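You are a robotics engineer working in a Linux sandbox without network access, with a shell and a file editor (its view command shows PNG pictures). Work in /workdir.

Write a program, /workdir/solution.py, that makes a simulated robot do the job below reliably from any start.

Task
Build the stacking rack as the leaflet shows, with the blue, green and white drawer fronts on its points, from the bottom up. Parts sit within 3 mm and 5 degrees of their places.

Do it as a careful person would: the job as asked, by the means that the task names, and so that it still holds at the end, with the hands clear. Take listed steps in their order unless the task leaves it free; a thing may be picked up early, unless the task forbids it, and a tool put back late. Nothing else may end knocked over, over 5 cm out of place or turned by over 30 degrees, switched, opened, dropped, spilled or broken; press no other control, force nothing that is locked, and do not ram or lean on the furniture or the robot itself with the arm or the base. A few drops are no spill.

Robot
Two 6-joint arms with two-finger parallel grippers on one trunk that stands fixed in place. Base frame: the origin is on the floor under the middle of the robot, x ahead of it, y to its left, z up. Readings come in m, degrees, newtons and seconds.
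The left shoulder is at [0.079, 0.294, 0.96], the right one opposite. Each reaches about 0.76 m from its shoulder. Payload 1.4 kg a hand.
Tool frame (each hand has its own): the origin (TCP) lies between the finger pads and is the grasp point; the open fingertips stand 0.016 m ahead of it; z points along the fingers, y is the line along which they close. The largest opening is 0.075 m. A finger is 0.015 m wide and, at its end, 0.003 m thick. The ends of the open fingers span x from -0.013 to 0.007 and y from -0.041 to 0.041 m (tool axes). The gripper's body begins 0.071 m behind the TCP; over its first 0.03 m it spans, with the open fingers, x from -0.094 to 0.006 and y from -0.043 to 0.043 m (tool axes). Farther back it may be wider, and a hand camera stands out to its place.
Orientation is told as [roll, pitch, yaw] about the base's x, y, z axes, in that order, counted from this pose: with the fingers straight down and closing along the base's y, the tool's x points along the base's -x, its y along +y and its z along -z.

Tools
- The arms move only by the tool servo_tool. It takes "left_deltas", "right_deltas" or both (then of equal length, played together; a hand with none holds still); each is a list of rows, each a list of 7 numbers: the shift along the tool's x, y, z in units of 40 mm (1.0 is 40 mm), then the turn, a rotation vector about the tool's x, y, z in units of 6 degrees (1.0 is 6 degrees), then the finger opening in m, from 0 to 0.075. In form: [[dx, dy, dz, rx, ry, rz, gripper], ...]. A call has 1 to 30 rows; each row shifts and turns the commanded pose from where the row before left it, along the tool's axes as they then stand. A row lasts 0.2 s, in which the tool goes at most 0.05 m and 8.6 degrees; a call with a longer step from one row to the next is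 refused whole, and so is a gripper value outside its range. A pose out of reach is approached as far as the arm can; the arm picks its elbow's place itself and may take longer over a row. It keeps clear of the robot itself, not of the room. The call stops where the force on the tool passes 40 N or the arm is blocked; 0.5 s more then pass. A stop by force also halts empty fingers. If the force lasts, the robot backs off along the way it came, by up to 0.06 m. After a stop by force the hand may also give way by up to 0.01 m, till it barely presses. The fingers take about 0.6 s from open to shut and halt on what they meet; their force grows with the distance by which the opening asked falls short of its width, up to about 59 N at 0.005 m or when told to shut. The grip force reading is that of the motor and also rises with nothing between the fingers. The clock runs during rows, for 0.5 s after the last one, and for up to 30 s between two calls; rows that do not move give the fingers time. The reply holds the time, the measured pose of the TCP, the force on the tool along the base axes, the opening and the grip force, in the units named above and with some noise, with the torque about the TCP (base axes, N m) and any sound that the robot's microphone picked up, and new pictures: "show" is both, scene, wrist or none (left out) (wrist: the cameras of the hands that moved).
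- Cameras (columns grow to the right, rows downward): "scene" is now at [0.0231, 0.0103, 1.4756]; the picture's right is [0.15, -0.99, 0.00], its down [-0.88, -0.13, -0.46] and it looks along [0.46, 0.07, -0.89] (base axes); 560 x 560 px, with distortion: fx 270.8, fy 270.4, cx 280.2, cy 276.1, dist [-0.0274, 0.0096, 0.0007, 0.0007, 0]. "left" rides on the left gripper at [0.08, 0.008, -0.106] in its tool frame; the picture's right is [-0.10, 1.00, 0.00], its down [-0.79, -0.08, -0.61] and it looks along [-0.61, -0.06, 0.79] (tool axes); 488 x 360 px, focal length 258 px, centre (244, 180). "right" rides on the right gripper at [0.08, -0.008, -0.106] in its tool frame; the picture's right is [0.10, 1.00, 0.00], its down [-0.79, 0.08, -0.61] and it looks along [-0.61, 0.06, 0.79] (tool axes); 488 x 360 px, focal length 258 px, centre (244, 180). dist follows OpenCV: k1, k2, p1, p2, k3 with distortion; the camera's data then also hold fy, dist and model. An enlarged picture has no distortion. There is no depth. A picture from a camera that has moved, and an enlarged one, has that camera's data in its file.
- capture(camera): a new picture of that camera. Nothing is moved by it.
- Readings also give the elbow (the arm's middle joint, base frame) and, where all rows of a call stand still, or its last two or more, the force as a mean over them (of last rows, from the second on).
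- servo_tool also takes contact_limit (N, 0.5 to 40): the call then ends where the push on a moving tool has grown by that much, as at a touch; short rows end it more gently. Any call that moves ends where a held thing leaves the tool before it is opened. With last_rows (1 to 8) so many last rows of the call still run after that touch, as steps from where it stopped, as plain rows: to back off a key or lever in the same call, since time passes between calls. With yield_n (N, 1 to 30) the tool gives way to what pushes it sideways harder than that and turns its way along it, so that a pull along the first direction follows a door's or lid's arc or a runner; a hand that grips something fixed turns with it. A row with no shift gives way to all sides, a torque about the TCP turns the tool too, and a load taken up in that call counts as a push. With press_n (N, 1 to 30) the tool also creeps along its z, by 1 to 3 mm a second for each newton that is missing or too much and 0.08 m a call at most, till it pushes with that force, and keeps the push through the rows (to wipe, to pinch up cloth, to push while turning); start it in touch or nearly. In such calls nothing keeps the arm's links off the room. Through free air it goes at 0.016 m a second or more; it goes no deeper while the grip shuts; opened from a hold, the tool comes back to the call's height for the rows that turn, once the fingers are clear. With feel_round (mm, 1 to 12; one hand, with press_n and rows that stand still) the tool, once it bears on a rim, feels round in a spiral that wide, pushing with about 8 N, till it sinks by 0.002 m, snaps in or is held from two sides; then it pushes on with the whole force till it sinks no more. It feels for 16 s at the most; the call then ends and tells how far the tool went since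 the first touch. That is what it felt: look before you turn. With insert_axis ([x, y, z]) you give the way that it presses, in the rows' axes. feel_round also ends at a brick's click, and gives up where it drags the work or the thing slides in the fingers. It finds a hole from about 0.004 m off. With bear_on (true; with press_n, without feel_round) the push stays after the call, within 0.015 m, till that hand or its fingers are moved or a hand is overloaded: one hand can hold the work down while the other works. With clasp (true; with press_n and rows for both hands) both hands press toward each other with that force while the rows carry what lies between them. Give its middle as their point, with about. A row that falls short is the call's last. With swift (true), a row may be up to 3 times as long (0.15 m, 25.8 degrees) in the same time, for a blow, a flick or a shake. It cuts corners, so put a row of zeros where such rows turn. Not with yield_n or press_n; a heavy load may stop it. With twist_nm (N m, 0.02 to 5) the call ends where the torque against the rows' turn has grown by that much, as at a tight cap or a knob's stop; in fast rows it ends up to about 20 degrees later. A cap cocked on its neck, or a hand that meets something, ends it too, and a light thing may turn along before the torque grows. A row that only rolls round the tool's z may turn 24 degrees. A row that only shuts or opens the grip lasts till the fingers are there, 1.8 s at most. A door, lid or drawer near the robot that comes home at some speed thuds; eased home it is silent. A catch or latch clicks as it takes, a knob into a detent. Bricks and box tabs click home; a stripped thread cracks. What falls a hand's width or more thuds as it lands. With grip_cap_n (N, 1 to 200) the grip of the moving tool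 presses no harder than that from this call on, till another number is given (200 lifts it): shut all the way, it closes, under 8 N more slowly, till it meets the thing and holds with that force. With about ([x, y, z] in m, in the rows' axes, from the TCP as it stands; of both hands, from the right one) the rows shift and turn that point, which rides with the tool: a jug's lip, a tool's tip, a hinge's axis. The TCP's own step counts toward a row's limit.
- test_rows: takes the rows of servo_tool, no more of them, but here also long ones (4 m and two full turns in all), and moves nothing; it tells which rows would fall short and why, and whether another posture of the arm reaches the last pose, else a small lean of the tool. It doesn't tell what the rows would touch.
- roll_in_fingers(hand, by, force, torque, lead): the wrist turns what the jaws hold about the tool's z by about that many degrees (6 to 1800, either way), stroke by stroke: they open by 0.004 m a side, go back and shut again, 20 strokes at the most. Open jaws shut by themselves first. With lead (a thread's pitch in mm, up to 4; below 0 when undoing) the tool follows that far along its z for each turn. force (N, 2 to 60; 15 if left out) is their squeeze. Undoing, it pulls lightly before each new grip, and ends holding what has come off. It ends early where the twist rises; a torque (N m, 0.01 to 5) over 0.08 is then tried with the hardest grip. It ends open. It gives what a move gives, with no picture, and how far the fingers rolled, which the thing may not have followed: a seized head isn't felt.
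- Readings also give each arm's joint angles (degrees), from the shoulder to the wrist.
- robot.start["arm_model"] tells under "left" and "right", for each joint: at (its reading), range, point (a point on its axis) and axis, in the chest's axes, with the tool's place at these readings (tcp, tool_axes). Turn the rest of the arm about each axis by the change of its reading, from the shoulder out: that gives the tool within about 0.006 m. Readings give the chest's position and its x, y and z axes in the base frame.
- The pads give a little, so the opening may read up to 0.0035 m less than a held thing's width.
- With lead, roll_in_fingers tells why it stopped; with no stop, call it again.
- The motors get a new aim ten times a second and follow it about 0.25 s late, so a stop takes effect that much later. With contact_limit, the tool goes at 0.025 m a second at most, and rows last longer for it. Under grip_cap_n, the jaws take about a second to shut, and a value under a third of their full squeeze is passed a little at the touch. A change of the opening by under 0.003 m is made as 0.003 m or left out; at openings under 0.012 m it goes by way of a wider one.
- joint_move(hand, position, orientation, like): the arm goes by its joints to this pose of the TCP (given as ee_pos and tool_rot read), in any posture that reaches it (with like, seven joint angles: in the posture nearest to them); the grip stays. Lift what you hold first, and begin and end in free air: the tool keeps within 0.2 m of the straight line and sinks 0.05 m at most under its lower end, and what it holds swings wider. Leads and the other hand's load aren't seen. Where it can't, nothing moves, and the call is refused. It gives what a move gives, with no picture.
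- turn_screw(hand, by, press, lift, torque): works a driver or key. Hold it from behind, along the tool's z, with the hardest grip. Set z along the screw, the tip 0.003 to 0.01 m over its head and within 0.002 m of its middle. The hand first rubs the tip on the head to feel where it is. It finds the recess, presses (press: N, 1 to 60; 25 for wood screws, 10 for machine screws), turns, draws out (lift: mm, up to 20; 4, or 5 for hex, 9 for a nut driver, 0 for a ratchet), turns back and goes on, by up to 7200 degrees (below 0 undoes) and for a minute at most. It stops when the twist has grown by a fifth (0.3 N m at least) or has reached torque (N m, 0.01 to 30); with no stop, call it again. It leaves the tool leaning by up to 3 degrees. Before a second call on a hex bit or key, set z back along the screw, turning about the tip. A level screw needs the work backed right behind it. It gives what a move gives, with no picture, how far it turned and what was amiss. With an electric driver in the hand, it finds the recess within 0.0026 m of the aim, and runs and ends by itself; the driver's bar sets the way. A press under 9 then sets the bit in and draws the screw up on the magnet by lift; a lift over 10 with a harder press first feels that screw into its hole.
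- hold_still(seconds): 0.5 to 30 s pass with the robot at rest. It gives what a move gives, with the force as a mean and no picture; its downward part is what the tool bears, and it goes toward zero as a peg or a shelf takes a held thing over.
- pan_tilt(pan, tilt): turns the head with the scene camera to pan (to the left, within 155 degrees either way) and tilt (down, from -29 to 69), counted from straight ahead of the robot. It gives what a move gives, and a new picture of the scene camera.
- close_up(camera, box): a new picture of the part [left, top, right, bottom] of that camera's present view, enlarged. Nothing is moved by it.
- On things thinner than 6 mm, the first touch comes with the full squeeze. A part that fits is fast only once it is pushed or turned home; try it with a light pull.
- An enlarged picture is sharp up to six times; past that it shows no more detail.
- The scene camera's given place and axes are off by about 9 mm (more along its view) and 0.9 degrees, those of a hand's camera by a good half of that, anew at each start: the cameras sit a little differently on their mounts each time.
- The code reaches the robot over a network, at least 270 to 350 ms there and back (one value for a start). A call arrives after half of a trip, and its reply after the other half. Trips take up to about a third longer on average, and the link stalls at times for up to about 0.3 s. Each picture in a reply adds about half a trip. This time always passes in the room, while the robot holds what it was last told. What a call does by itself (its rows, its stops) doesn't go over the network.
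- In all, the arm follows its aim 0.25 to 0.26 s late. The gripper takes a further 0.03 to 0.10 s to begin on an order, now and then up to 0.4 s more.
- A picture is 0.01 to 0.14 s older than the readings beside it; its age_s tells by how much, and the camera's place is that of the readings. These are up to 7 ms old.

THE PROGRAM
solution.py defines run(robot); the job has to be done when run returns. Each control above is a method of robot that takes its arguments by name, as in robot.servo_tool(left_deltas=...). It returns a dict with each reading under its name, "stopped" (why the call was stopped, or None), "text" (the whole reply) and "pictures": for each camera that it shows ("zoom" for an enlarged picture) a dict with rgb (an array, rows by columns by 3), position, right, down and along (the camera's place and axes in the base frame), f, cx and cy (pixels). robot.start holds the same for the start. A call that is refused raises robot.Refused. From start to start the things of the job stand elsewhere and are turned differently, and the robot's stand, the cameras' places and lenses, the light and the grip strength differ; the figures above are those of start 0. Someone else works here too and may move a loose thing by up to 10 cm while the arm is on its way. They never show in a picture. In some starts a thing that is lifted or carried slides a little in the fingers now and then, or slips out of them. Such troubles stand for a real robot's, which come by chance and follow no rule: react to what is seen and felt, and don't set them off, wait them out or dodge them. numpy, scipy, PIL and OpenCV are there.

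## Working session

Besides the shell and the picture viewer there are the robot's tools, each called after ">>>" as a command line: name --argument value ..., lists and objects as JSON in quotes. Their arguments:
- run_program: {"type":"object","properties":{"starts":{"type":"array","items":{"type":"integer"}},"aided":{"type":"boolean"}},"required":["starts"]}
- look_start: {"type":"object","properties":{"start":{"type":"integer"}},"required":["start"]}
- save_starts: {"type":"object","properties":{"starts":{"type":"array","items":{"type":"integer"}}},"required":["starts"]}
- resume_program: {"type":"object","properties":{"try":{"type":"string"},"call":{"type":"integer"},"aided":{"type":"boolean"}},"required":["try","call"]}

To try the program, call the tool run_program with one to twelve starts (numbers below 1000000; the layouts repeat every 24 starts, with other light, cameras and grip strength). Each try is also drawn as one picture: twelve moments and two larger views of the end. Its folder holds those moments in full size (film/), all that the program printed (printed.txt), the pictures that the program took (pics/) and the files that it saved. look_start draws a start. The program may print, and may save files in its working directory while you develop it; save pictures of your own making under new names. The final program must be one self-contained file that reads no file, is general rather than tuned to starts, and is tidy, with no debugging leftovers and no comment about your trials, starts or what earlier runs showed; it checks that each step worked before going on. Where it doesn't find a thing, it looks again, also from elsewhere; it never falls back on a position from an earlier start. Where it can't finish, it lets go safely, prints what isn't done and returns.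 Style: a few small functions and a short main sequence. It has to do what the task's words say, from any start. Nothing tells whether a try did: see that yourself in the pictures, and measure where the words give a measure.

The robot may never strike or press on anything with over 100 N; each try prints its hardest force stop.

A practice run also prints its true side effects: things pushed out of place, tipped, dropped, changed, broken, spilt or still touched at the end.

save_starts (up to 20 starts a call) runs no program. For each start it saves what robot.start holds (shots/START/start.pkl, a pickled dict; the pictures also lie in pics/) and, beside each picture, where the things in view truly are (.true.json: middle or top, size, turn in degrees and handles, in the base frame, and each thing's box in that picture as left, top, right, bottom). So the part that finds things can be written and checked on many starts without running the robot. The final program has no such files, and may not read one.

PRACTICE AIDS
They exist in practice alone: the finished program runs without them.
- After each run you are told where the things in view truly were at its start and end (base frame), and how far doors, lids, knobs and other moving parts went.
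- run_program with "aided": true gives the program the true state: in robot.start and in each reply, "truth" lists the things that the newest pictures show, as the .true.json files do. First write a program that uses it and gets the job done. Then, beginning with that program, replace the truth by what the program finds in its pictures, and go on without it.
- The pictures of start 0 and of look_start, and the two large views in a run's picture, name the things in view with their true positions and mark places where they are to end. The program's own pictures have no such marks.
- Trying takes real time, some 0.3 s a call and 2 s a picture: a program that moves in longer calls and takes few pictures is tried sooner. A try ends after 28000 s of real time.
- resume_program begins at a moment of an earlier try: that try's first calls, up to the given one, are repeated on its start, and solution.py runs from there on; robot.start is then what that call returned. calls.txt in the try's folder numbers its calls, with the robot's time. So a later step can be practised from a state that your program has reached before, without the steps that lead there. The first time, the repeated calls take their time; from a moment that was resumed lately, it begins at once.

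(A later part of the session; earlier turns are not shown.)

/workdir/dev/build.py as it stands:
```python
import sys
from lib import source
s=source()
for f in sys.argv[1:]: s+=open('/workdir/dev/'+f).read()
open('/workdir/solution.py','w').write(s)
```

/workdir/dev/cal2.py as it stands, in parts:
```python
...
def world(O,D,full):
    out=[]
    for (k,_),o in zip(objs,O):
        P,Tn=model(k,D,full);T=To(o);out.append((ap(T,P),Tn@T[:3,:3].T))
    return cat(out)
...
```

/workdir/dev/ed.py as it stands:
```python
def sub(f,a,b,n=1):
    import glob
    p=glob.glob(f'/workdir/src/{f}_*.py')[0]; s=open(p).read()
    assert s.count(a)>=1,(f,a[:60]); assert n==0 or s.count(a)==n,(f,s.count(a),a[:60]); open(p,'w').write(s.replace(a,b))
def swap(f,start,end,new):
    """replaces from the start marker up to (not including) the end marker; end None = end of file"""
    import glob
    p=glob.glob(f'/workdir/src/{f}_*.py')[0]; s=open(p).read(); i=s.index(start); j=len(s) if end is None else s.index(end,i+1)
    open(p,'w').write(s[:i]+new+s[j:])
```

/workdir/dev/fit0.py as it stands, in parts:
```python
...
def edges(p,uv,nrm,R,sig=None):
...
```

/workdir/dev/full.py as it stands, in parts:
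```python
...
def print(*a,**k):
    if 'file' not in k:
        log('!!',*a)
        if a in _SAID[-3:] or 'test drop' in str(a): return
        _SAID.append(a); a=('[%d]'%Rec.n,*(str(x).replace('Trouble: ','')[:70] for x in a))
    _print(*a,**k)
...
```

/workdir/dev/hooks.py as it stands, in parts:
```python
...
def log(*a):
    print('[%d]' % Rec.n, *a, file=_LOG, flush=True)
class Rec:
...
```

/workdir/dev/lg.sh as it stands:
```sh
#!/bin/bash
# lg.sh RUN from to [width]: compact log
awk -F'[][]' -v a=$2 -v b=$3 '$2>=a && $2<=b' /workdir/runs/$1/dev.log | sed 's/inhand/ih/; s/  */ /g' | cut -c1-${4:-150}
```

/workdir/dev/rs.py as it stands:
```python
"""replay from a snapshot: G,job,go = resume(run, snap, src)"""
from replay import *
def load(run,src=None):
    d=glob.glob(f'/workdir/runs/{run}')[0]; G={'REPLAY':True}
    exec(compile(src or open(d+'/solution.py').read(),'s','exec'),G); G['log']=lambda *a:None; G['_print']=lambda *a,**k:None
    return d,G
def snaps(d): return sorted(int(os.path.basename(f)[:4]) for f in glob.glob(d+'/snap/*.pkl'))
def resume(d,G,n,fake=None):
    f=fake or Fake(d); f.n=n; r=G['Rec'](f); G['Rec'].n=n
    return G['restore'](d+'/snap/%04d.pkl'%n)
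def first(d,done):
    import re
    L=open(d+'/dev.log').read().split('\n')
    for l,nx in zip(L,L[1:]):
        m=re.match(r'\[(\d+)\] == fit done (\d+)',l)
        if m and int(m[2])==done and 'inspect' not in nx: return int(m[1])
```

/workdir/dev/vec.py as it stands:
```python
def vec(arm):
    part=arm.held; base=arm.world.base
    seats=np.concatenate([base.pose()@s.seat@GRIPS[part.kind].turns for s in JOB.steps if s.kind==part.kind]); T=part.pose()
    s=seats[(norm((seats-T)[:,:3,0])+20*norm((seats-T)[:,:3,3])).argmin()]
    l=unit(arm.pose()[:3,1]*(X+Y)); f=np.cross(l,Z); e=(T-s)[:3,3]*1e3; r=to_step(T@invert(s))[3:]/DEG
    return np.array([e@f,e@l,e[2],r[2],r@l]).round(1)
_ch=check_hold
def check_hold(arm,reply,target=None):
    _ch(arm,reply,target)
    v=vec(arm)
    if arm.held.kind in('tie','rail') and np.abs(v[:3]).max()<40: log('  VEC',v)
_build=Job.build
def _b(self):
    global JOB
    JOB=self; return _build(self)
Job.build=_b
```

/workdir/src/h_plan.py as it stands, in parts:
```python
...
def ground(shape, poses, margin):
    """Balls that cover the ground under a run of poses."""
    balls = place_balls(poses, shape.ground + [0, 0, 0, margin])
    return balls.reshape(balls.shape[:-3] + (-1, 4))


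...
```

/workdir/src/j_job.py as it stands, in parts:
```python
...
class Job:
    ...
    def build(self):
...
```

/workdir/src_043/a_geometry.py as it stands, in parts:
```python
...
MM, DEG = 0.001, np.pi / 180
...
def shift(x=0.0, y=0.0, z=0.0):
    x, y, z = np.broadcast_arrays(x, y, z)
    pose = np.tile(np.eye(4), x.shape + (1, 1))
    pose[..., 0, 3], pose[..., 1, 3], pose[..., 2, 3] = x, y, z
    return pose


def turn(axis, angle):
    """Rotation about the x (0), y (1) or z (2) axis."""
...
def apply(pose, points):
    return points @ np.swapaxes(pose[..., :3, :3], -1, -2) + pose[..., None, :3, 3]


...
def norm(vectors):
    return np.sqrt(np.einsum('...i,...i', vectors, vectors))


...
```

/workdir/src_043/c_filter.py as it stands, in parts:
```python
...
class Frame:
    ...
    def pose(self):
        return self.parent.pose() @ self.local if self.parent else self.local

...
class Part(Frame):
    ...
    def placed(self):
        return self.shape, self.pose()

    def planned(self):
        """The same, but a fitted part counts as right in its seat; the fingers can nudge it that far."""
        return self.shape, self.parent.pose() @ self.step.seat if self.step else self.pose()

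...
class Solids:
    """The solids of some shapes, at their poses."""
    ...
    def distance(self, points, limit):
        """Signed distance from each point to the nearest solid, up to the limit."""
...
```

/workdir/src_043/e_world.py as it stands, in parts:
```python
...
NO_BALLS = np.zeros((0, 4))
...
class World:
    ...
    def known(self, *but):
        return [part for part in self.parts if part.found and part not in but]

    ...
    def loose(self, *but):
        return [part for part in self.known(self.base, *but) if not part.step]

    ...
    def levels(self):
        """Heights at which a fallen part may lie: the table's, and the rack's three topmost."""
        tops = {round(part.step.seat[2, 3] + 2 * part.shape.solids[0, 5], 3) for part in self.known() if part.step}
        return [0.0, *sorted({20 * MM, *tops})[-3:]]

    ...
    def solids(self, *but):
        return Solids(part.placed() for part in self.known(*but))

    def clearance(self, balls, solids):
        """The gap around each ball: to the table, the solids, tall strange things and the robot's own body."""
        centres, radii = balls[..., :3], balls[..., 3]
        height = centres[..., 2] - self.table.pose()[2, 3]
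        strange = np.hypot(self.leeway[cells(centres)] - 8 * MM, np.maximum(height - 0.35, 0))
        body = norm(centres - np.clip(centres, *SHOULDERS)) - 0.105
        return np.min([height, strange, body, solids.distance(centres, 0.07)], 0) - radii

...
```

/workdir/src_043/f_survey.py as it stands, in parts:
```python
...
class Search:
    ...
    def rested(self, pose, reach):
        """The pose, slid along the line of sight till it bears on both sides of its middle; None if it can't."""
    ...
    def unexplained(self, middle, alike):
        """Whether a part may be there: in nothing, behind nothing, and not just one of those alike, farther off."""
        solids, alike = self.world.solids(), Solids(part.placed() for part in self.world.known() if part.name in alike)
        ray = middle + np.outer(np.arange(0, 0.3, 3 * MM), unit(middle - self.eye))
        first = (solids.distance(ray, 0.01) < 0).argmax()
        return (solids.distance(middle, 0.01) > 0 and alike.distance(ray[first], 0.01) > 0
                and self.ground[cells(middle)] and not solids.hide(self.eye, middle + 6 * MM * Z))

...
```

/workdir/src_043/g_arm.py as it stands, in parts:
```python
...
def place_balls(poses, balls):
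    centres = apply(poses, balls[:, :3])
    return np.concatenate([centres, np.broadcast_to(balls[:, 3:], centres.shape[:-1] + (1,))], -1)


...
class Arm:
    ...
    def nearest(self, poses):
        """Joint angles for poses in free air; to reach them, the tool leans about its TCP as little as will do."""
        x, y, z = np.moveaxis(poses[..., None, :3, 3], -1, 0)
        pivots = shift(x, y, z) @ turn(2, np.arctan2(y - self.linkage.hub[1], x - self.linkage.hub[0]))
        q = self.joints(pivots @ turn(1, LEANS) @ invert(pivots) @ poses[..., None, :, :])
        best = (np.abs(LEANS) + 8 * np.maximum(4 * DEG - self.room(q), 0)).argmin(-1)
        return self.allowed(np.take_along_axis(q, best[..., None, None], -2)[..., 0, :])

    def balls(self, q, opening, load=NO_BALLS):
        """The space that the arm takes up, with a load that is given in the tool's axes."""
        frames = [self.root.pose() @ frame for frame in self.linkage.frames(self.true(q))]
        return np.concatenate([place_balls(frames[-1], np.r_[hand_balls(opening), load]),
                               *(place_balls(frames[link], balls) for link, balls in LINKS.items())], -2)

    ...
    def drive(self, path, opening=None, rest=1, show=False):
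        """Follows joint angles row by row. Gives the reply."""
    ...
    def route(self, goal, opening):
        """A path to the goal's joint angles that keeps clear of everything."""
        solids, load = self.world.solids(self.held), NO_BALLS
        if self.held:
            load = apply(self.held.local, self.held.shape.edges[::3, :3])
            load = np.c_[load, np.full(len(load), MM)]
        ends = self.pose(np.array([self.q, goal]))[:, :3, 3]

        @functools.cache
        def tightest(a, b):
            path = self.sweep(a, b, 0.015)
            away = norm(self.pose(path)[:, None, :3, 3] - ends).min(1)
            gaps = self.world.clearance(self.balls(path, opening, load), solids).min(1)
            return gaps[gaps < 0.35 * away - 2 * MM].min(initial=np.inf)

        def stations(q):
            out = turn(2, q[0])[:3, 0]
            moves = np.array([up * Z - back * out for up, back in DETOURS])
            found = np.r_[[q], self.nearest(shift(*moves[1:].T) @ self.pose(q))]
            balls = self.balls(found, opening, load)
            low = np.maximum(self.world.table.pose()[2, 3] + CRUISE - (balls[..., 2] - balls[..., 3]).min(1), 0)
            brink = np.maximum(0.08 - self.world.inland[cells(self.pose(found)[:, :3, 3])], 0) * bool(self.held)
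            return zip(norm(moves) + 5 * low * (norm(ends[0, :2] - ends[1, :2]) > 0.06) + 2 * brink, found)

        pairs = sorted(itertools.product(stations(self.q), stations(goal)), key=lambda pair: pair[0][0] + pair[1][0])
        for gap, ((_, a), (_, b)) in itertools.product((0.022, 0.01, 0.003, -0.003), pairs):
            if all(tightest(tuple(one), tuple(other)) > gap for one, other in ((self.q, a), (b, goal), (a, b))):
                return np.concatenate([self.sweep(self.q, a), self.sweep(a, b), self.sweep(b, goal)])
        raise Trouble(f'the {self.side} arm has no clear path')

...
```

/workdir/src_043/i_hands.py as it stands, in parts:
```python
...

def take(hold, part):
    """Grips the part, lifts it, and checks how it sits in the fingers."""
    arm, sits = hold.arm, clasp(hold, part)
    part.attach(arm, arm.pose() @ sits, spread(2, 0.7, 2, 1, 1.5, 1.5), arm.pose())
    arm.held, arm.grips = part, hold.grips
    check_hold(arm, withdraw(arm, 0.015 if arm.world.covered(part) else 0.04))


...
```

View /workdir/runs/044_start376/film.png

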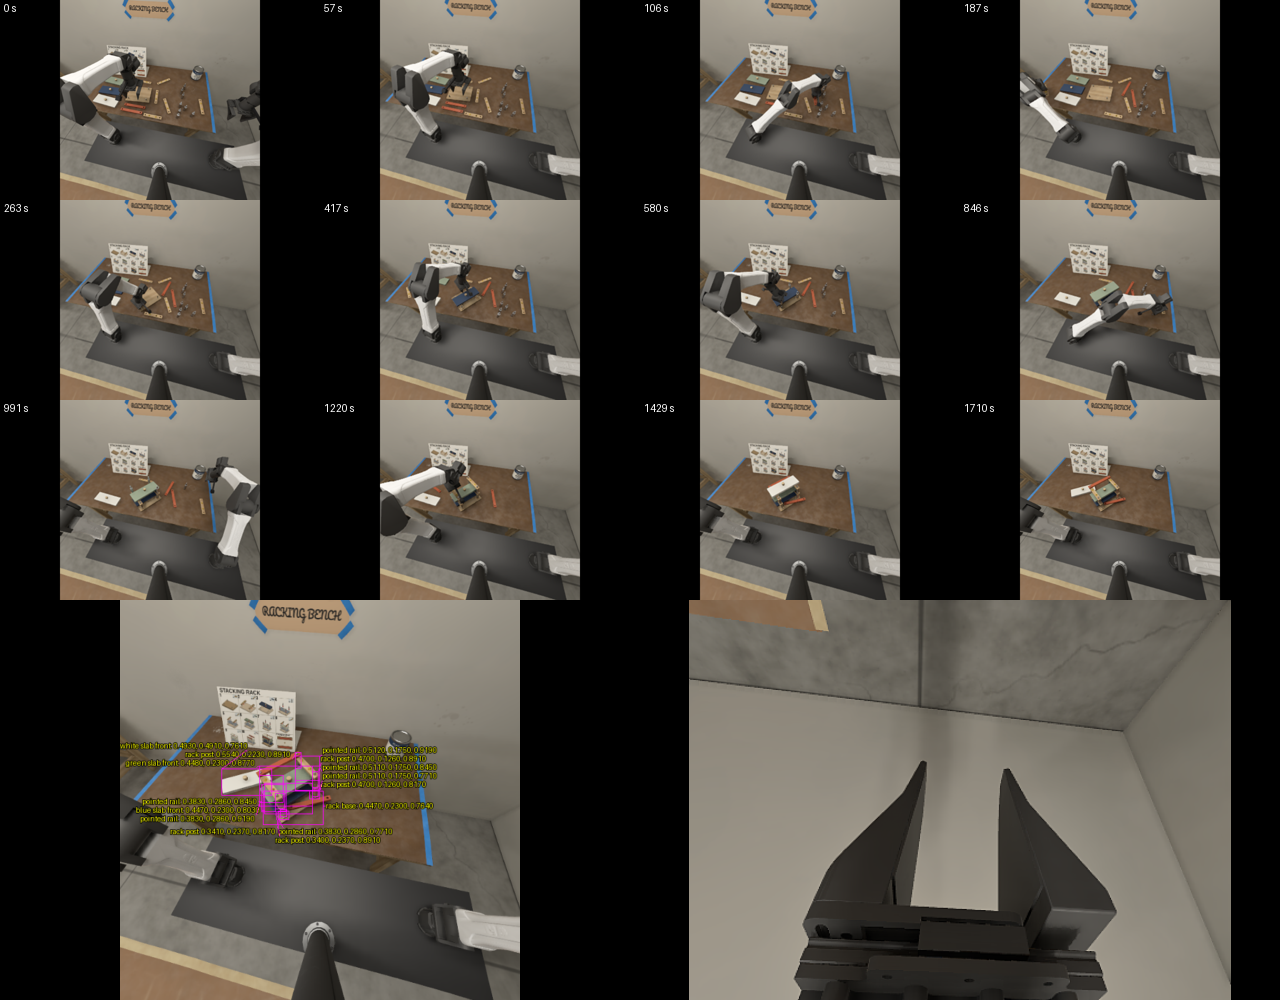

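```bash
cd /workdir/dev; cat t9.py | head -20; python3 t9.py '044*376' tie 540 | cut -c1-260 | head -20; ./lg.sh 044_start376 540 553 140 | head -20; SC=1.4 COLS=2 RAW=1 python3 rv.py '044*376' 553 594
```

```text
from rs import *
f=Fake(glob.glob('/workdir/runs/'+sys.argv[1])[0]); last={}
for n,c in enumerate(f.calls):
    for o in c[2].get('truth') or []:
        if any(k in o['name'] for k in sys.argv[2].split(',')):
            v=(tuple(o['centre']),o['yaw'])
            if last.get(o['name'])!=v and n>int(sys.argv[3]): print(n,o['name'][:10],v)
            last[o['name']]=v
[542] see cam2.0mm/0.38 ba0:0.93 bl1:0.32 po14:0.92 *ti5:0.92 ih [-0.1 0.1 0.9 0.1 -0.5 0. ]
[542] >> put ti5 [0.41 0.19 0.92] t=1353
[543] STOP/SOUND stopped in row 11 (left hand): the held thing left the tool; the commanded pose is now the measured one []
[544] !! Trouble: the left arm fell short: stopped in row 11 (left hand): the held thing left the tool; the commanded pose is now the measur
[546] == survey done 18
[553] see cam0.0mm/0.00 wh3:0.98 ti4:0.91 po19:0.83 po15:0.78 ba0:0.75 ra6:0.90 gr2:0.94 bl1:0.88 ra7:0.97 po14:0.81 ra9:0.85 po13:0.92 ra8:
[553] == seek done 18
```

View /workdir/v/a.png

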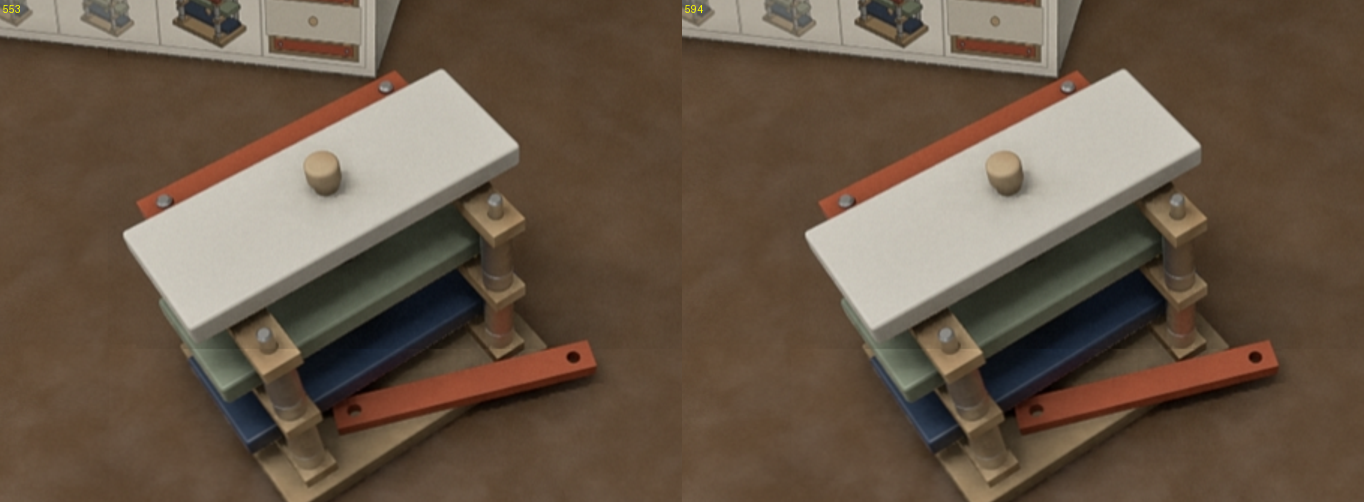

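```bash
cd /workdir; cat src/f_survey.py
```

```text
# ---------------------------------------------------------------- finding things from above

WOOD, STEEL = (0.55, -0.07, 0.05), (0.55, -0.47, -0.01)
UNPLACED = spread(20, 20, 0.1, 0.05, 0.05, 5)
FLAT, LEANING = spread(4, 4, 0.1, 0.05, 0.05, 3), spread(6, 6, 6, 14, 8, 5)
# Tint against the table (light, red over blue, green); length, width and height of that face; poses.
LOOKS = {
    'blue front': [((-0.05, -0.89, -0.03), (240, 90, 18), [np.eye(4)])],
    'green front': [((0.52, -0.38, 0.10), (240, 90, 18), [np.eye(4)])],
    'white front': [((0.90, -0.42, 0.01), (240, 90, 18), [np.eye(4)])],
    'base': [(WOOD, (230, 176, 14), [np.eye(4)])],
    'tie': [((0.28, 0.40, -0.16), (200, 25, 12), [np.eye(4), *TIPPED['tie']])],
    'rail': [(WOOD, (158, 26, 12), [np.eye(4), *TIPPED['rail']])],
    'post': [(STEEL, (20, 20, 62), [np.eye(4)]), (STEEL, (62, 18, 14), TIPPED['post'])],
}


def top_view(view, height):
    """The picture laid on a level plane, as tints against the table; NaN outside the picture."""
    local = apply(invert(view.camera.pose()), np.dstack([GRID, np.full(GRID.shape[:2], height)]).reshape(-1, 3))
    pixels = view.project(local).reshape(GRID.shape).astype(np.float32)
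    light = np.log(cv2.remap(cv2.GaussianBlur(view.rgb, (0, 0), 0.8), pixels, None, cv2.INTER_LINEAR) + np.float32(1))
    tints = light @ np.array([[1 / 3, 1, -0.5], [1 / 3, 0, 1], [1 / 3, -1, -0.5]], np.float32)
    tints[~view.shows(pixels)] = np.nan
    middle = tints[view.shows(pixels) & (np.abs(GRID - [0.55, 0.15]) < [0.25, 0.55]).all(-1)]
    return tints - (np.median(middle[middle[:, 1] >= np.percentile(middle[:, 1], 25)], 0) if len(middle) else np.nan)


def likeness(tints, tint):
    """How near the tints are to a part's; steel varies much in brightness."""
    tolerance = np.float32([0.36 if tint is STEEL else 0.22, 0.16, 0.06])
    return np.nan_to_num(np.exp(-norm((tints - np.float32(tint)) / tolerance) ** 4 / 4))


def patches(likely, length, width):
    """Places and headings at which a patch of that size stands out, the clearest first."""
    half = np.array([length, width]) * MM / 2 / CELL
    steps = np.arange(-int(norm(half + 3)), int(norm(half + 3)) + 1)
    offsets = np.stack(np.meshgrid(steps, steps, indexing='ij'), -1)
    best, headings = np.zeros_like(likely), np.zeros_like(likely)
    for heading in np.arange(0, 180, 4 if length > width else 180) * DEG:
        beyond = np.abs(offsets @ turn(2, heading)[:2, :2]) - half
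        beyond = beyond.max(-1) if length > width else norm(offsets) - half[0]
        inside, rim = beyond < 0, (beyond > 0.8) & (beyond < 2.2 + width / 25)
        score = cv2.filter2D(likely, -1, (inside / inside.sum() - rim / rim.sum()).astype(np.float32))
        headings[score > best] = heading
        best = np.maximum(best, score)
    while best.max() > 0.3:
        cell = np.unravel_index(best.argmax(), best.shape)
        place = shift(*GRID[cell]) @ turn(2, headings[cell])
        yield place
        best[(np.abs((GRID - GRID[cell]) @ place[:2, :2]) < np.maximum(half * CELL * 0.8, 0.012)).all(-1)] = 0


class Sighting:
    """A shape's pose in a picture, the share of its edges that match, and the weight of that evidence."""

    def __init__(self, pose, share=0.0, count=1, evidence=None, on_table=False):
        self.pose, self.share, self.evidence, self.on_table = pose, share, evidence, on_table
        self.weight = (share - 0.65 + 0.08 * on_table) * count


class Search:
    """Looks in one picture for parts of one name whose places are not known."""

    def __init__(self, world, view, name, balls=NO_BALLS):
        self.world, self.view, self.name, self.balls = world, view, name, balls
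        self.shape, self.eye = SHAPES[name.split()[-1]], view.camera.pose()[:3, 3]
        self.ground = (world.inland > 0) & ((world.leeway > 0.03) | (name in ('base', *FRONTS)))

    def outline(self, pose):
        solids = Solids([(self.shape, pose), *map(Part.placed, self.world.known())])
        return self.view.outline(self.shape, pose, solids, self.balls)

    def claimed(self):
        """Which pixels lie on the edges of the rack."""
        mask, solids = np.zeros(self.view.size[::-1], np.uint8), self.world.solids()
        for part in self.world.known(*self.world.loose()):
            points, tangents = self.view.outline(*part.placed(), solids, self.balls)
            ends = points[:, None] + tangents[:, None] * [[-2.5 * MM], [2.5 * MM]]
            pixels = self.view.project(apply(invert(self.view.camera.pose()) @ part.pose(), ends))
            cv2.polylines(mask, list(np.round(pixels).astype(np.int32)), False, 1, 3)
        return mask > 0

    def rested(self, pose, reach):
        """The pose, slid along the line of sight till it bears on both sides of its middle; None if it can't."""
        slides = sorted(np.arange(-reach, reach + MM, 3 * MM), key=abs)
        poses = shift(*np.outer(unit(pose[:3, 3] - self.eye), slides)) @ pose
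        points, solid = self.shape.edges[:, :3], self.shape.solids[0]
        world = apply(poses, points)
        gaps = np.minimum(world[..., 2] - self.world.table.pose()[2, 3], self.world.solids().distance(world, 0.03))
        gaps -= np.abs(self.shape.edges[:, 12]) * (pose[2, 2] < 0.9)
        half = (points - solid[:3])[:, solid[3:6].argmax() * (pose[2, 2] < 0.9)] > 0
        bears = np.maximum(gaps[:, half].min(1), gaps[:, ~half].min(1)) < 12 * MM
        return next(iter(poses[bears & (gaps.min(1) > -2.5 * MM)]), None)

    def flat(self, place, rest):
        """Fits the shape as lying level at about that place."""
        pose, outline = place @ rest, self.outline(place @ rest)
        if len(outline[0]) < 30:
            return Sighting(pose)
        from_place, from_table = (adjoint(invert(pose) @ axes) for axes in (place, self.world.table.pose()))
        cov = from_place @ FLAT @ from_place.T
        camera = from_table @ self.world.relation(self.view, self.world.table)[1] @ from_table.T
        sight = np.r_[unit(self.eye - pose[:3, 3]) @ pose[:3, :3], 0, 0, 0]
        depth = np.outer(sight, sight) * (sight @ camera @ sight)
        share, step, information, pull = self.view.fit(pose, *outline, cov + camera, cov + depth)
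        step = cov @ np.linalg.solve(cov + camera, step)
        return Sighting(pose @ from_step(step), share, len(outline[0]), (information, pull - information @ step),
                        place[2, 3] < self.world.table.pose()[2, 3] + MM)

    def leaning(self, place, rest):
        """Fits the shape as resting anyhow on other things. The rack's own edges are no evidence for it."""
        pose = place @ rest
        for cov in (LEANING, LEANING / 4):
            points, tangents = self.outline(pose)
            u, v = np.round(self.view.project(apply(invert(self.view.camera.pose()) @ pose, points))).astype(int).T
            own = ~self.claimed[v, u]
            if own.sum() < 30:
                return Sighting(pose)
            from_place = adjoint(invert(pose) @ place)
            share, step = self.view.fit(pose, points[own], tangents[own], *[from_place @ cov @ from_place.T] * 2)[:2]
            pose = pose @ from_step(step)
        rested = self.rested(pose, 24 * MM) if share > 0.65 else None
        return Sighting(pose) if rested is None else Sighting(rested, share, own.sum())

    def anyhow(self, place, rests):
        """The likeliest of all the ways in which a fallen part may lie at the place."""
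        level = [self.flat(place, rest) for rest in rests if rest[2, 2] > -0.9]
        level = [seen for seen in level if seen.on_table or seen.share > 0.65 and self.rested(seen.pose, 0) is not None]
        return max([*level, *(self.leaning(place, rest) for rest in rests)], key=lambda seen: seen.weight)

    def unexplained(self, middle, alike):
        """Whether a part may be there: in nothing, behind nothing, and not just one of those alike, farther off."""
        solids, alike = self.world.solids(), Solids(part.placed() for part in self.world.known() if part.name in alike)
        ray = middle + np.outer(np.arange(0, 0.3, 3 * MM), unit(middle - self.eye))
        first = (solids.distance(ray, 0.01) < 0).argmax()
        return (solids.distance(middle, 0.01) > 0 and alike.distance(ray[first], 0.01) > 0
                and self.ground[cells(middle)] and not solids.hide(self.eye, middle + 6 * MM * Z))

    def sightings(self, level=0.0, fallen=None):
        """The parts at that level, found by colour and confirmed by their edges.

        They stand upright, unless the pose is given from which one may have fallen.
        """
        world, region = self.world, self.ground
        if level and fallen is not None:
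            region = (np.abs((GRID - world.base.pose()[:2, 3]) @ world.base.pose()[:2, :2]) < [0.22, 0.19]).all(-1)
        for tint, (length, width, height), rests in LOOKS[self.name][:1 if fallen is None else None]:
            likely = likeness(top_view(self.view, world.table.pose()[2, 3] + level + height * MM), tint) * region
            places = itertools.islice(patches(likely, length, width), 24)
            places = (world.table.pose() @ shift(z=level) @ place for place in places)
            places = (place for place in places if self.unexplained(apply(place, np.outer(0.7 * height * MM, Z)),
                                                                    ['rail', 'base'] if tint is WOOD else [self.name]))
            for place in places if fallen is None else [*places, shift(z=level) @ world.levelled(fallen)]:
                seen = self.flat(place, rests[0]) if fallen is None else self.anyhow(place, rests)
                if (seen.share > 0.65 and not world.mirage(seen.pose)
                        and self.unexplained(apply(seen.pose, self.shape.solids[:1, :3]), [self.name])):
                    yield seen

    def adopt(self, part, seen):
        """Takes the part to be lying where it was sighted."""
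        world = self.world
        doubt = UNPLACED if seen.evidence else LEANING
        part.attach(world.table if seen.on_table else world.base, seen.pose, doubt, upright(seen.pose))
        part.found, part.step, part.misses, part.laid = True, None, 0, False
        if seen.evidence:
            world.belief.fuse(world.relation(self.view, part)[0], *seen.evidence)


def take_stock(world, view, names):
    """Seeks the missing parts of those names as they were laid out: upright on the table."""
    for search in (Search(world, view, name) for name in names):
        for part, seen in zip([part for part in world.missing() if part.name == search.name], search.sightings()):
            search.adopt(part, seen)


def detect(world, view, least, balls=NO_BALLS, rivals=()):
    """Seeks each missing part anywhere. A find needs the least weight, and a better share than its rival old pose."""
    for part in sorted(world.missing(), key=lambda part: bool(part.step)):
        search, rival = Search(world, view, part.name, balls), dict(rivals).get(part, 0)
        runs = [search.sightings(level, part.pose()) for level in world.levels()]
        finds = itertools.chain(*runs) if world.base.found else search.sightings()
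        finds = [seen for seen in finds if seen.weight > least and seen.share > rival + 0.08]
        if finds:
            search.adopt(part, max(finds, key=lambda seen: seen.weight))


def lies_otherwise(world, view, part, share, balls):
    """Whether a close view shows a long part to lean or to lie on another face; if so, that is adopted."""
    if share > 0.8 or not (part.kind in ('rail', 'tie') or part.tipped()):
        return False
    search = Search(world, view, part.name, balls)
    middle = part.pose() @ shift(*part.shape.solids[0, :3]) @ turn(1, np.pi / 2 * (part.kind == 'post'))
    place = shift(z=max(middle[2, 3] - world.table.pose()[2, 3] - 16 * MM, 0)) @ world.levelled(middle)
    part.found = False
    seen = search.anyhow(place, LOOKS[part.name][-1][2])
    part.found = True
    if seen.share < max(0.7, share + 0.12) or seen.pose[:, 2] @ part.pose()[:, 2] > np.cos(5 * DEG):
        return False
    search.adopt(part, seen)
    return True


def detect_rack(world, view):
    """Seeks a rack that is no longer in its place, by its topmost plate."""
    base, plate = world.base, world.plate()
    rack = [base, *(part for part in world.known() if part.parent is base)]
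    lift = invert(base.pose()) @ plate.pose()
    for part in rack:
        part.found = False
    for seen in itertools.islice(Search(world, view, plate.name).sightings(lift[2, 3]), 1):
        pose = seen.pose @ turn(2, np.pi * (seen.pose[:, 0] @ plate.pose()[:, 0] < 0)) @ shift(z=-lift[2, 3])
        base.attach(world.table, pose, UNPLACED / 100, pose)
    for part in rack:
        part.found = True


def first_line(mask):
    """The straight line on which most rows of the mask begin."""
    rows = np.flatnonzero(mask.any(1))[::3]
    return np.poly1d(siegelslopes(mask[rows].argmax(1), rows)[:2])


def map_table(world, view):
    """Maps how far each spot is from the table's edges and from tall things that are not parts."""
    top = world.table.pose()[2, 3]
    light, red, green = np.moveaxis(np.nan_to_num(top_view(view, top), nan=9), -1, 0)
    bare = (np.abs(light + 0.1) < 0.45) & (np.abs(red) < 0.2) & (np.abs(green) < 0.08)
    points = np.dstack([GRID, np.full(GRID.shape[:2], top + MM)]).reshape(-1, 3)
    covered = world.solids().hide(view.camera.pose()[:3, 3], points).reshape(bare.shape)
    usual = bare | (cv2.dilate(covered.astype(np.uint8), np.ones((7, 7))) > 0)
    wide = cv2.morphologyEx(cv2.medianBlur(usual.astype(np.uint8), 5), cv2.MORPH_OPEN, np.ones((25, 25)))
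    labels = cv2.connectedComponents(wide)[1]
    wide = labels == np.bincount(labels[covered], minlength=1).argmax()
    rows = slice(cells(np.array([0.7, 0]))[0])
    row, column = np.indices(wide.shape)
    table = ((row > first_line(wide.T)(column)) & (column > first_line(wide[rows])(row))
             & (column[:, ::-1] > first_line(wide[rows, ::-1])(row))).astype(np.uint8)
    strange = cv2.morphologyEx(cv2.medianBlur(table & ~usual, 5), cv2.MORPH_OPEN, np.ones((13, 13)))
    world.inland = cv2.distanceTransform(table, cv2.DIST_L2, 5) * CELL
    world.leeway = cv2.distanceTransform(1 - strange, cv2.DIST_L2, 5).clip(0, 100) * CELL


def mosaic(robot, camera, columns, rows, width, height):
    """One sharp picture, pieced together from enlarged pictures of the boxes at those columns and rows."""
    tiles = [robot.close_up(camera=camera, box=[u, v, u + width, v + height])['pictures']['zoom']
             for v in rows for u in columns]
    f, middle = tiles[1]['f'], np.array([900.0, 600.0])
    rgb = np.zeros((1200, 1800, 3), np.uint8)
    for tile in tiles:
        scale = f / tile['f']
        warp = np.c_[scale * np.eye(2), middle - 0.5 - scale * (np.array([tile['cx'], tile['cy']]) - 0.5)]
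        cv2.warpAffine(tile['rgb'], warp, rgb.shape[1::-1], rgb, cv2.INTER_LINEAR, cv2.BORDER_TRANSPARENT)
    left, top, width, height = cv2.boundingRect(rgb.max(2))
    return dict(tiles[1], rgb=rgb[top:top + height, left:left + width], cx=middle[0] - left, cy=middle[1] - top)


def camera_pose(picture):
    pose = shift(*picture['position'])
    pose[:3, :3] = Rotation.from_matrix(np.stack([picture[key] for key in ('right', 'down', 'along')], 1)).as_matrix()
    return pose
```

```bash
cd /workdir/dev; cat > t18.py <<'E'
"""spy on detect: RUN from to srcdir"""
from rs import *
a,b=int(sys.argv[2]),int(sys.argv[3]); os.environ['UPTO']=str(b)
src=(''.join(open(f).read() for f in sorted(glob.glob('/workdir/%s/*.py'%sys.argv[4]))))+''.join(open(f).read() for f in('hooks.py','full.py','vec.py'))
d,G=load(sys.argv[1],src); G['log']=lambda *x:G['Rec'].n>=a and 'see' not in x[0] and print(G['Rec'].n,*[str(y)[:110] for y in x])
S=G['Search']
def wrap(n):
    f=getattr(S,n)
    def g(s,place,rest):
        o=f(s,place,rest)
        if G['Rec'].n>=a and o.share>.55: print('   ',n,(G['invert'](s.world.base.pose())@place)[:3,3].round(3),'->',(G['invert'](s.world.base.pose())@o.pose)[:3,3].round(3),'%.2f %.0f'%(o.share,o.weight),'rested',s.rested(o.pose,0) is not None,'unex',s.unexplained(G['apply'](o.pose,s.shape.solids[:1,:3]),[s.name]))
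        return o
    setattr(S,n,g)
wrap('flat'); wrap('leaning')
u=S.unexplained
def un(s,m,al):
    o=u(s,m,al)
    if G['Rec'].n>=a and sys._getframe(1).f_code.co_name=='<genexpr>': print('  place',G['apply'](G['invert'](s.world.base.pose()),m).round(3),o,s.ground[G['cells'](m)])
    return o
S.unexplained=un
job=resume(d,G,max(s for s in snaps(d) if s<=a)); G['JOB']=job
try: job.build()
except End: pass
E
python3 t18.py '044*376' 550 553 src 2>&1 | cut -c1-170 | head -50
```

```text
  place [[-0.05 -0.24  0.01]] False [ True]
  place [[-0.06  0.08  0.01]] [False] [ True]
  place [[-0.13 -0.23  0.01]] False [ True]
  place [[ 0.03 -0.23  0.01]] False [ True]
  place [[-0.13  0.11  0.01]] True [ True]
  place [[0.02 0.04 0.01]] [False] [ True]
  place [[ 0.05 -0.25  0.01]] True [ True]
    flat [-0.03  0.09 -0.  ] -> [-0.02  0.08 -0.  ] 0.60 4 rested False unex [False]
  place [[-0.   -0.07  0.19]] [False] [ True]
  place [[0.02 0.16 0.19]] True [ True]
  place [[-0.05  0.19  0.19]] True [ True]
  place [[ 0.08 -0.07  0.19]] [False] [ True]
  place [[0.05 0.16 0.19]] True [ True]
    flat [0.02 0.16 0.18] -> [0.03 0.16 0.18] 0.61 -9 rested False unex True
  place [[ 0.   -0.06  0.2 ]] False [ True]
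  place [[0.03 0.16 0.2 ]] True [ True]
    flat [0.03 0.16 0.19] -> [0.03 0.16 0.19] 0.55 -19 rested False unex True
  place [[ 0.01 -0.04  0.22]] False [ True]
553 == seek done 18
```

```bash
cd /workdir/dev; cat > /tmp/e.py <<'E'
from ed import *
sub('e','''the table's, and the rack's three topmost."""''','''the table's, the base's, and the rack's three topmost."""''')
sub('e','''        return [0.0, *sorted({20 * MM, *tops})[-3:]]''','''        return [0.0, 20 * MM, *sorted(tops)[-3:]]''')
E
PYTHONPATH=. python3 /tmp/e.py; python3 t18.py '044*376' 550 560 src 2>&1 | grep -v "place" | cut -c1-170 | head -20; cat res.py; cat drop.py
```

```text
    flat [-0.03  0.09 -0.  ] -> [-0.02  0.08 -0.  ] 0.60 4 rested False unex [False]
    flat [-0.04  0.08  0.02] -> [-0.04  0.08  0.02] 0.92 54 rested True unex True
    leaning [-0.04  0.08  0.02] -> [-0.04  0.09  0.02] 0.96 48 rested True unex True
    flat [0.03 0.05 0.02] -> [0.03 0.06 0.02] 0.67 3 rested True unex True
    flat [0.02 0.16 0.18] -> [0.03 0.16 0.18] 0.61 -9 rested False unex True
    flat [0.03 0.16 0.19] -> [0.03 0.16 0.19] 0.55 -19 rested False unex True
553 >> ADOPT ti5 0.92/54 flat [0.42 0.15 0.76] tilt 0
553 == fit done 18
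553   misfit 58.9 -160.0
553   misfit 58.9 -160.0
553 >> clasp right ti5 cost 5.4 skew 0 pitch 54 at [0.42 0.15 0.76] grip [-79.   0.  21.] head 0 t=0
DIVERGED at 554 servo_tool servo_tool
RESUME=[('030_start246',422),('030_start246',477),('030_start250',663),('030_start250',722),('030_start244',209),('030_start249',225)]
def PRELUDE(job):
    for s in job.steps: s.descent=DESCENTS[s.kind]
    fr=[s for s in job.steps if s.kind=='front']
    for k,g in ((0,3),(1,6)):
        if fr[k] not in job.groups[g]: job.groups[g].insert(0,fr[k])
    log([[s.name for s in g] for g in job.groups])
    if not job.sits(fr[1]) and fr[1].part: fr[1].part.step=None
# ---- development only: lets go of carried parts at random moments, to try the recovery
_R=None; _COUNT=[None]; DROP_P=dict(post=0.15,rail=0.35,tie=0.35,front=0.2)
_take=take
def take(hold,part):
    global _R
    if _R is None: _R=np.random.default_rng(int(abs(Rec.me.start['left_ee_pos'][0]*1e4+Rec.me.start['right_ee_pos'][1]*1e5+Rec.me.start['pictures']['scene']['position'][0]*1e6)))
    _COUNT[0]=int(_R.integers(8,42)) if _R.random()<DROP_P[part.kind] and not part.tipped() else None
    _take(hold,part)
_ga=Rec.__getattr__
def _getattr(s,name):
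    f=_ga(s,name)
    if name!='servo_tool': return f
    def g(**k):
        arm=next((a for a in globals()['JOB'].arms if a.held and a.side+'_deltas' in k),None) if 'JOB' in globals() else None
        if not arm or _COUNT[0] is None: return f(**k)
        key=arm.side+'_deltas'; rows=np.array(k[key])
        if rows[0,6]>0: _COUNT[0]=None; return f(**k)
        if _COUNT[0]>=len(rows): _COUNT[0]-=len(rows); return f(**k)
        i=_COUNT[0]; _COUNT[0]=None; rows=np.r_[rows[:i+3],np.zeros((2,7))]; rows[i:,6]=0.036
        r=f(**{key:rows.tolist(),'show':'none'}); arm.sense(r); P=arm.held.pose()[:3,3]
        log('!! DROP',tag(arm.held),P.round(2),'from rack %.2f'%norm((P-arm.world.base.pose()[:3,3])[:2]))
        return dict(r,stopped='test drop')
    return g
Rec.__getattr__=_getattr
```

```bash
cd /workdir/dev; ls ../runs/044_start376/snap | tail -14 | tr '\n' ' '; cat > res.py <<'E'
RESUME='/workdir/runs/044_start376/snap/0583.pkl'
def PRELUDE(job):
    for p in job.world.loose(): p.found=False
    job.failed=True
E
python3 build.py hooks.py full.py vec.py res.py
```

```text
0507.pkl 0514.pkl 0532.pkl 0583.pkl 0594.pkl 0604.pkl 0614.pkl 0628.pkl 0638.pkl 0650.pkl 0662.pkl 0676.pkl 0689.pkl 0700.pkl 
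```

>>> resume_program --try "044_start376" --call 583 --aided true

```text
start 376: the program ran to its end; ended at 1544 s after 58 calls; force stops 0; side effects: none; picture: runs/045_start376/film.png
truly, at the start (base frame, m): rack base middle [0.496, 0.31, 0.764], turned -86.0 degrees; pointed rail middle [0.297, 0.127, 0.751], turned 179.0 degrees; pointed rail middle [0.503, 0.135, 0.751], turned -84.0 degrees; blue slab front middle [0.486, 0.608, 0.761], turned -89.0 degrees; rack post middle [0.33, -0.082, 0.785], turned -83.0 degrees; rack post middle [0.371, -0.091, 0.785], turned -90.0 degrees; rack post middle [0.436, -0.096, 0.785], turned -53.0 degrees; rack post middle [0.594, -0.099, 0.785], turned -110.0 degrees; pointed rail middle [0.422, 0.022, 0.751], turned 115.0 degrees; pointed rail middle [0.717, 0.1, 0.751], turned 38.0 degrees; green slab front middle [0.619, 0.612, 0.761], turned -96.0 degrees; rack post middle [0.365, -0.202, 0.785], turned -65.0 degrees; rack post middle [0.412, -0.14, 0.785], turned -80.0 degrees; rack post middle [0.539, -0.113, 0.785], turned -127.0 degrees; rack post middle [0.651, -0.122, 0.785], turned -90.0 degrees; pointed rail middle [0.475, -0.293, 0.751], turned 97.0 degrees
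truly, at the end (base frame, m): rack base middle [0.447, 0.23, 0.764], turned -41.0 degrees; pointed rail middle [0.383, 0.286, 0.771], turned -41.0 degrees; pointed rail middle [0.383, 0.286, 0.845], turned -41.0 degrees; blue slab front middle [0.448, 0.229, 0.803], turned -39.0 degrees; rack post middle [0.47, 0.126, 0.817], turned -143.0 degrees; rack post middle [0.425, 0.334, 0.891], turned -26.0 degrees; pointed rail middle [0.511, 0.175, 0.771], turned 139.0 degrees; pointed rail middle [0.511, 0.175, 0.845], turned 140.0 degrees; green slab front middle [0.448, 0.23, 0.877], turned -41.0 degrees; rack post middle [0.554, 0.223, 0.891], turned 44.0 degrees; rack post middle [0.341, 0.237, 0.817], turned -136.0 degrees; rack post middle [0.47, 0.126, 0.891], turned -119.0 degrees; rack post middle [0.34, 0.237, 0.891], turned -52.0 degrees; pointed rail middle [0.512, 0.175, 0.919], turned 139.0 degrees; pointed rail middle [0.383, 0.286, 0.919], turned -41.0 degrees; white slab front middle [0.447, 0.231, 0.951], turned 138.0 degrees
[58] The rack is built.
```

```bash
cd /workdir/dev; cat > /tmp/e.py <<'E'
from ed import *
sub('g','''        solids, load = self.world.solids(self.held), NO_BALLS
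        if self.held:
            load = apply(self.held.local, self.held.shape.edges[::3, :3])
            load = np.c_[load, np.full(len(load), MM)]
''','''        solids, load = self.world.solids(self.held), self.load()
''')
sub('g','''    def balls(self, q, opening, load=NO_BALLS):''','''    def load(self):
        """Small balls along the held part's edges, in the tool's axes."""
        points = apply(self.held.local, self.held.shape.edges[::3, :3]) if self.held else NO_BALLS[:, :3]
        return np.c_[points, np.full(len(points), MM)]

    def balls(self, q, opening, load=NO_BALLS):''')
sub('i','''def take(hold, part):''','''def draw_out(arm):
    """If a fitted front overhangs the held part, slides the part clear of it by the shortest free way."""
    part, world, rise = arm.held, arm.world, np.outer(np.arange(4, 50, 4) * MM, Z)
    fronts = Solids(other.planned() for other in world.known() if other.kind == 'front' and other.step)
    if fronts.distance(apply(shift(*rise.T) @ part.pose(), part.shape.edges[:, :3]), 0.01).min() > -MM:
        return
    ways = np.outer(np.arange(1, 7) * 0.015, turn(2, np.arange(0, 360, 30) * DEG)[:, :3, 0]).reshape(-1, 1, 3)
    slides = ways * np.linspace(0, 1, 8)[:, None] + rise[0]
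    moves = shift(*np.moveaxis(np.concatenate([slides, ways + rise], 1), -1, 0))
    gaps = world.clearance(place_balls(moves, arm.balls(arm.q, arm.width, arm.load())), world.solids(part)).min(-1)
    best = (norm(ways[:, 0]) + 3 * np.maximum(8 * MM - gaps, 0).sum(-1)).argmin()
    arm.drive(arm.nearest(shift(*slides[best].T) @ arm.pose()))


def take(hold, part):''')
sub('i','''    arm.held, arm.grips = part, hold.grips
''','''    arm.held, arm.grips = part, hold.grips
    draw_out(arm)
''')
E
PYTHONPATH=. python3 /tmp/e.py; python3 build.py; python3 lint.py; cat >> full.py <<'E'
if 'draw_out' in globals():
    _draw=draw_out
    def draw_out(arm):
        a=arm.held.pose(); n=Rec.n; _draw(arm)
        if Rec.n>n: log('!! drew out',((arm.held.pose()-a)[:3,3]@arm.world.base.pose()[:3,:3]*1000).round())
E
python3 build.py hooks.py full.py vec.py res.py
```

```text
lines 2241 over120 []
unused top ['run']
unused methods []
unused attrs []
```

>>> resume_program --try "044_start376" --call 583 --aided true

```text
start 376: the program ran to its end; ended at 1553 s after 60 calls; force stops 0; side effects: none; picture: runs/046_start376/film.png
truly, at the start (base frame, m): rack base middle [0.496, 0.31, 0.764], turned -86.0 degrees; pointed rail middle [0.297, 0.127, 0.751], turned 179.0 degrees; pointed rail middle [0.503, 0.135, 0.751], turned -84.0 degrees; blue slab front middle [0.486, 0.608, 0.761], turned -89.0 degrees; rack post middle [0.33, -0.082, 0.785], turned -83.0 degrees; rack post middle [0.371, -0.091, 0.785], turned -90.0 degrees; rack post middle [0.436, -0.096, 0.785], turned -53.0 degrees; rack post middle [0.594, -0.099, 0.785], turned -110.0 degrees; pointed rail middle [0.422, 0.022, 0.751], turned 115.0 degrees; pointed rail middle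 [0.717, 0.1, 0.751], turned 38.0 degrees; green slab front middle [0.619, 0.612, 0.761], turned -96.0 degrees; rack post middle [0.365, -0.202, 0.785], turned -65.0 degrees; rack post middle [0.412, -0.14, 0.785], turned -80.0 degrees; rack post middle [0.539, -0.113, 0.785], turned -127.0 degrees; rack post middle [0.651, -0.122, 0.785], turned -90.0 degrees; pointed rail middle [0.475, -0.293, 0.751], turned 97.0 degrees
truly, at the end (base frame, m): rack base middle [0.447, 0.23, 0.764], turned -41.0 degrees; pointed rail middle [0.383, 0.286, 0.771], turned -41.0 degrees; pointed rail middle [0.383, 0.286, 0.845], turned -41.0 degrees; blue slab front middle [0.447, 0.23, 0.803], turned -41.0 degrees; rack post middle [0.47, 0.126, 0.817], turned -143.0 degrees; rack post middle [0.425, 0.334, 0.891], turned -26.0 degrees; pointed rail middle [0.511, 0.175, 0.771], turned 139.0 degrees; pointed rail middle [0.511, 0.175, 0.845], turned 140.0 degrees; green slab front middle [0.448, 0.23, 0.877], turned -41.0 degrees; rack post middle [0.554, 0.223, 0.891], turned 44.0 degrees; rack post middle [0.341, 0.237, 0.817], turned -136.0 degrees; rack post middle [0.47, 0.126, 0.891], turned -119.0 degrees; rack post middle [0.34, 0.237, 0.891], turned -52.0 degrees; pointed rail middle [0.512, 0.175, 0.919], turned 139.0 degrees; pointed rail middle [0.383, 0.286, 0.919], turned -41.0 degrees; white slab front middle [0.446, 0.23, 0.951], turned 139.0 degrees
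[60] The rack is built.
```

```bash
cd /workdir/dev; ./lg.sh 044_start374 484 497 175; cat > t19.py <<'E'
from rs import *
a,b=int(sys.argv[2]),int(sys.argv[3]); os.environ['UPTO']=str(b)
d,G=load(sys.argv[1]); A=G['Arm']; route=A.route
def spy(s,goal,opening):
    try: return route(s,goal,opening)
    except G['Trouble']:
        load=G['apply'](s.held.local,s.held.shape.edges[::3,:3]); load=np.c_[load,np.full(len(load),.001)]
        print('n',G['Rec'].n,'q',np.degrees(s.q).round(),'goal',np.degrees(goal).round(),'fingers',2*len(G['FINGER']),'hand',len(G['HAND']))
        for q in (s.q,goal):
            b=s.balls(q,opening,load); g=s.world.clearance(b,s.world.solids(s.held)); i=g.argmin(); print(s.pose(q)[:3,3].round(3),'gap %.1f'%(g[i]*1000),i,len(b),b[i].round(3),{G['tag'](p):round(1000*(G['Solids']([p.placed()]).distance(b[i:i+1,:3],.07)[0]-b[i,3])) for p in s.world.known() if G['Solids']([p.placed()]).distance(b[i:i+1,:3],.07)[0]-b[i,3]<.005})
        raise
A.route=spy
job=resume(d,G,max(s for s in snaps(d) if s<=a)); G['JOB']=job
try: job.build()
except End: pass
E
python3 t19.py '044*374' 487 495
```

```text
[486] see cam0.5mm/0.16 wh3:0.93 ba0:0.99 po13:0.78 ra6:0.78 po12:0.68 *ti4:0.85
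[486] misfit 0.6 1.0
[486] == fit done 18
[486] >> clasp left ti5 cost 3.9 skew 0 pitch 54 at [0.24 0.18 0.74] grip [-54. 0. 21.] head -0 t=1218
[488] see cam2.8mm/0.56 po14:0.81 po17:0.71 ba0:0.74 po18:0.95 *ti5:0.86
[489] see cam1.4mm/0.25 po14:0.81 po18:0.89 bl1:0.80 ra11:0.59 ba0:0.45 *ti5:0.80
[490] see cam0.3mm/0.04 po14:0.86 bl1:0.82 po18:0.82 ra11:0.62 ba0:0.44 *ti5:0.83
[494] see cam1.3mm/0.24 po14:0.80 ra11:0.49 po18:0.90 ra10:0.36 bl1:0.78 *ti5:0.91 ih [-2.7 0.1 0.6 -0.1 -0. -0.3]
[494] >> put ti5 [0.4 0.29 0.92] t=1240
[494] !! Trouble: the left arm has no clear path.
[496] >> put ti5 [0.5 0.49 0.74] t=1245
n 494 q [ 11.  14. 148.  35.  51. 107.] goal [ -8. -35. 145.  19. -21. -27.] fingers 80 hand 39
[0.25 0.23 0.8 ] gap 10.8 38 228 [0.27 0.23 0.88 0.01] {}
[0.34 0.3  0.97] gap 17.8 125 228 [0.32 0.27 0.95 0.  ] {}
```

```bash
cd /workdir/dev; cat vec.py | head -12; grep -n "JOB" hooks.py full.py vec.py | cut -c1-160; sed -i 's/_R.integers(8,42)/_R.integers(11,30)/; s/DROP_P=dict(.*/DROP_P=dict(post=0.15,rail=0.3,tie=0.4,front=0.2)/' drop.py; python3 build.py hooks.py full.py vec.py drop.py; cp -r ../src ../src_046
```

```text
def vec(arm):
    part=arm.held; base=arm.world.base
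    seats=np.concatenate([base.pose()@s.seat@GRIPS[part.kind].turns for s in JOB.steps if s.kind==part.kind]); T=part.pose()
    s=seats[(norm((seats-T)[:,:3,0])+20*norm((seats-T)[:,:3,3])).argmin()]
    l=unit(arm.pose()[:3,1]*(X+Y)); f=np.cross(l,Z); e=(T-s)[:3,3]*1e3; r=to_step(T@invert(s))[3:]/DEG
    return np.array([e@f,e@l,e[2],r[2],r@l]).round(1)
_ch=check_hold
def check_hold(arm,reply,target=None):
    _ch(arm,reply,target)
    v=vec(arm)
    if arm.held.kind in('tie','rail') and np.abs(v[:3]).max()<40: log('  VEC',v)
_build=Job.build
vec.py:3:    seats=np.concatenate([base.pose()@s.seat@GRIPS[part.kind].turns for s in JOB.steps if s.kind==part.kind]); T=part.pose()
vec.py:14:    global JOB
vec.py:15:    JOB=self; return _build(self)
```

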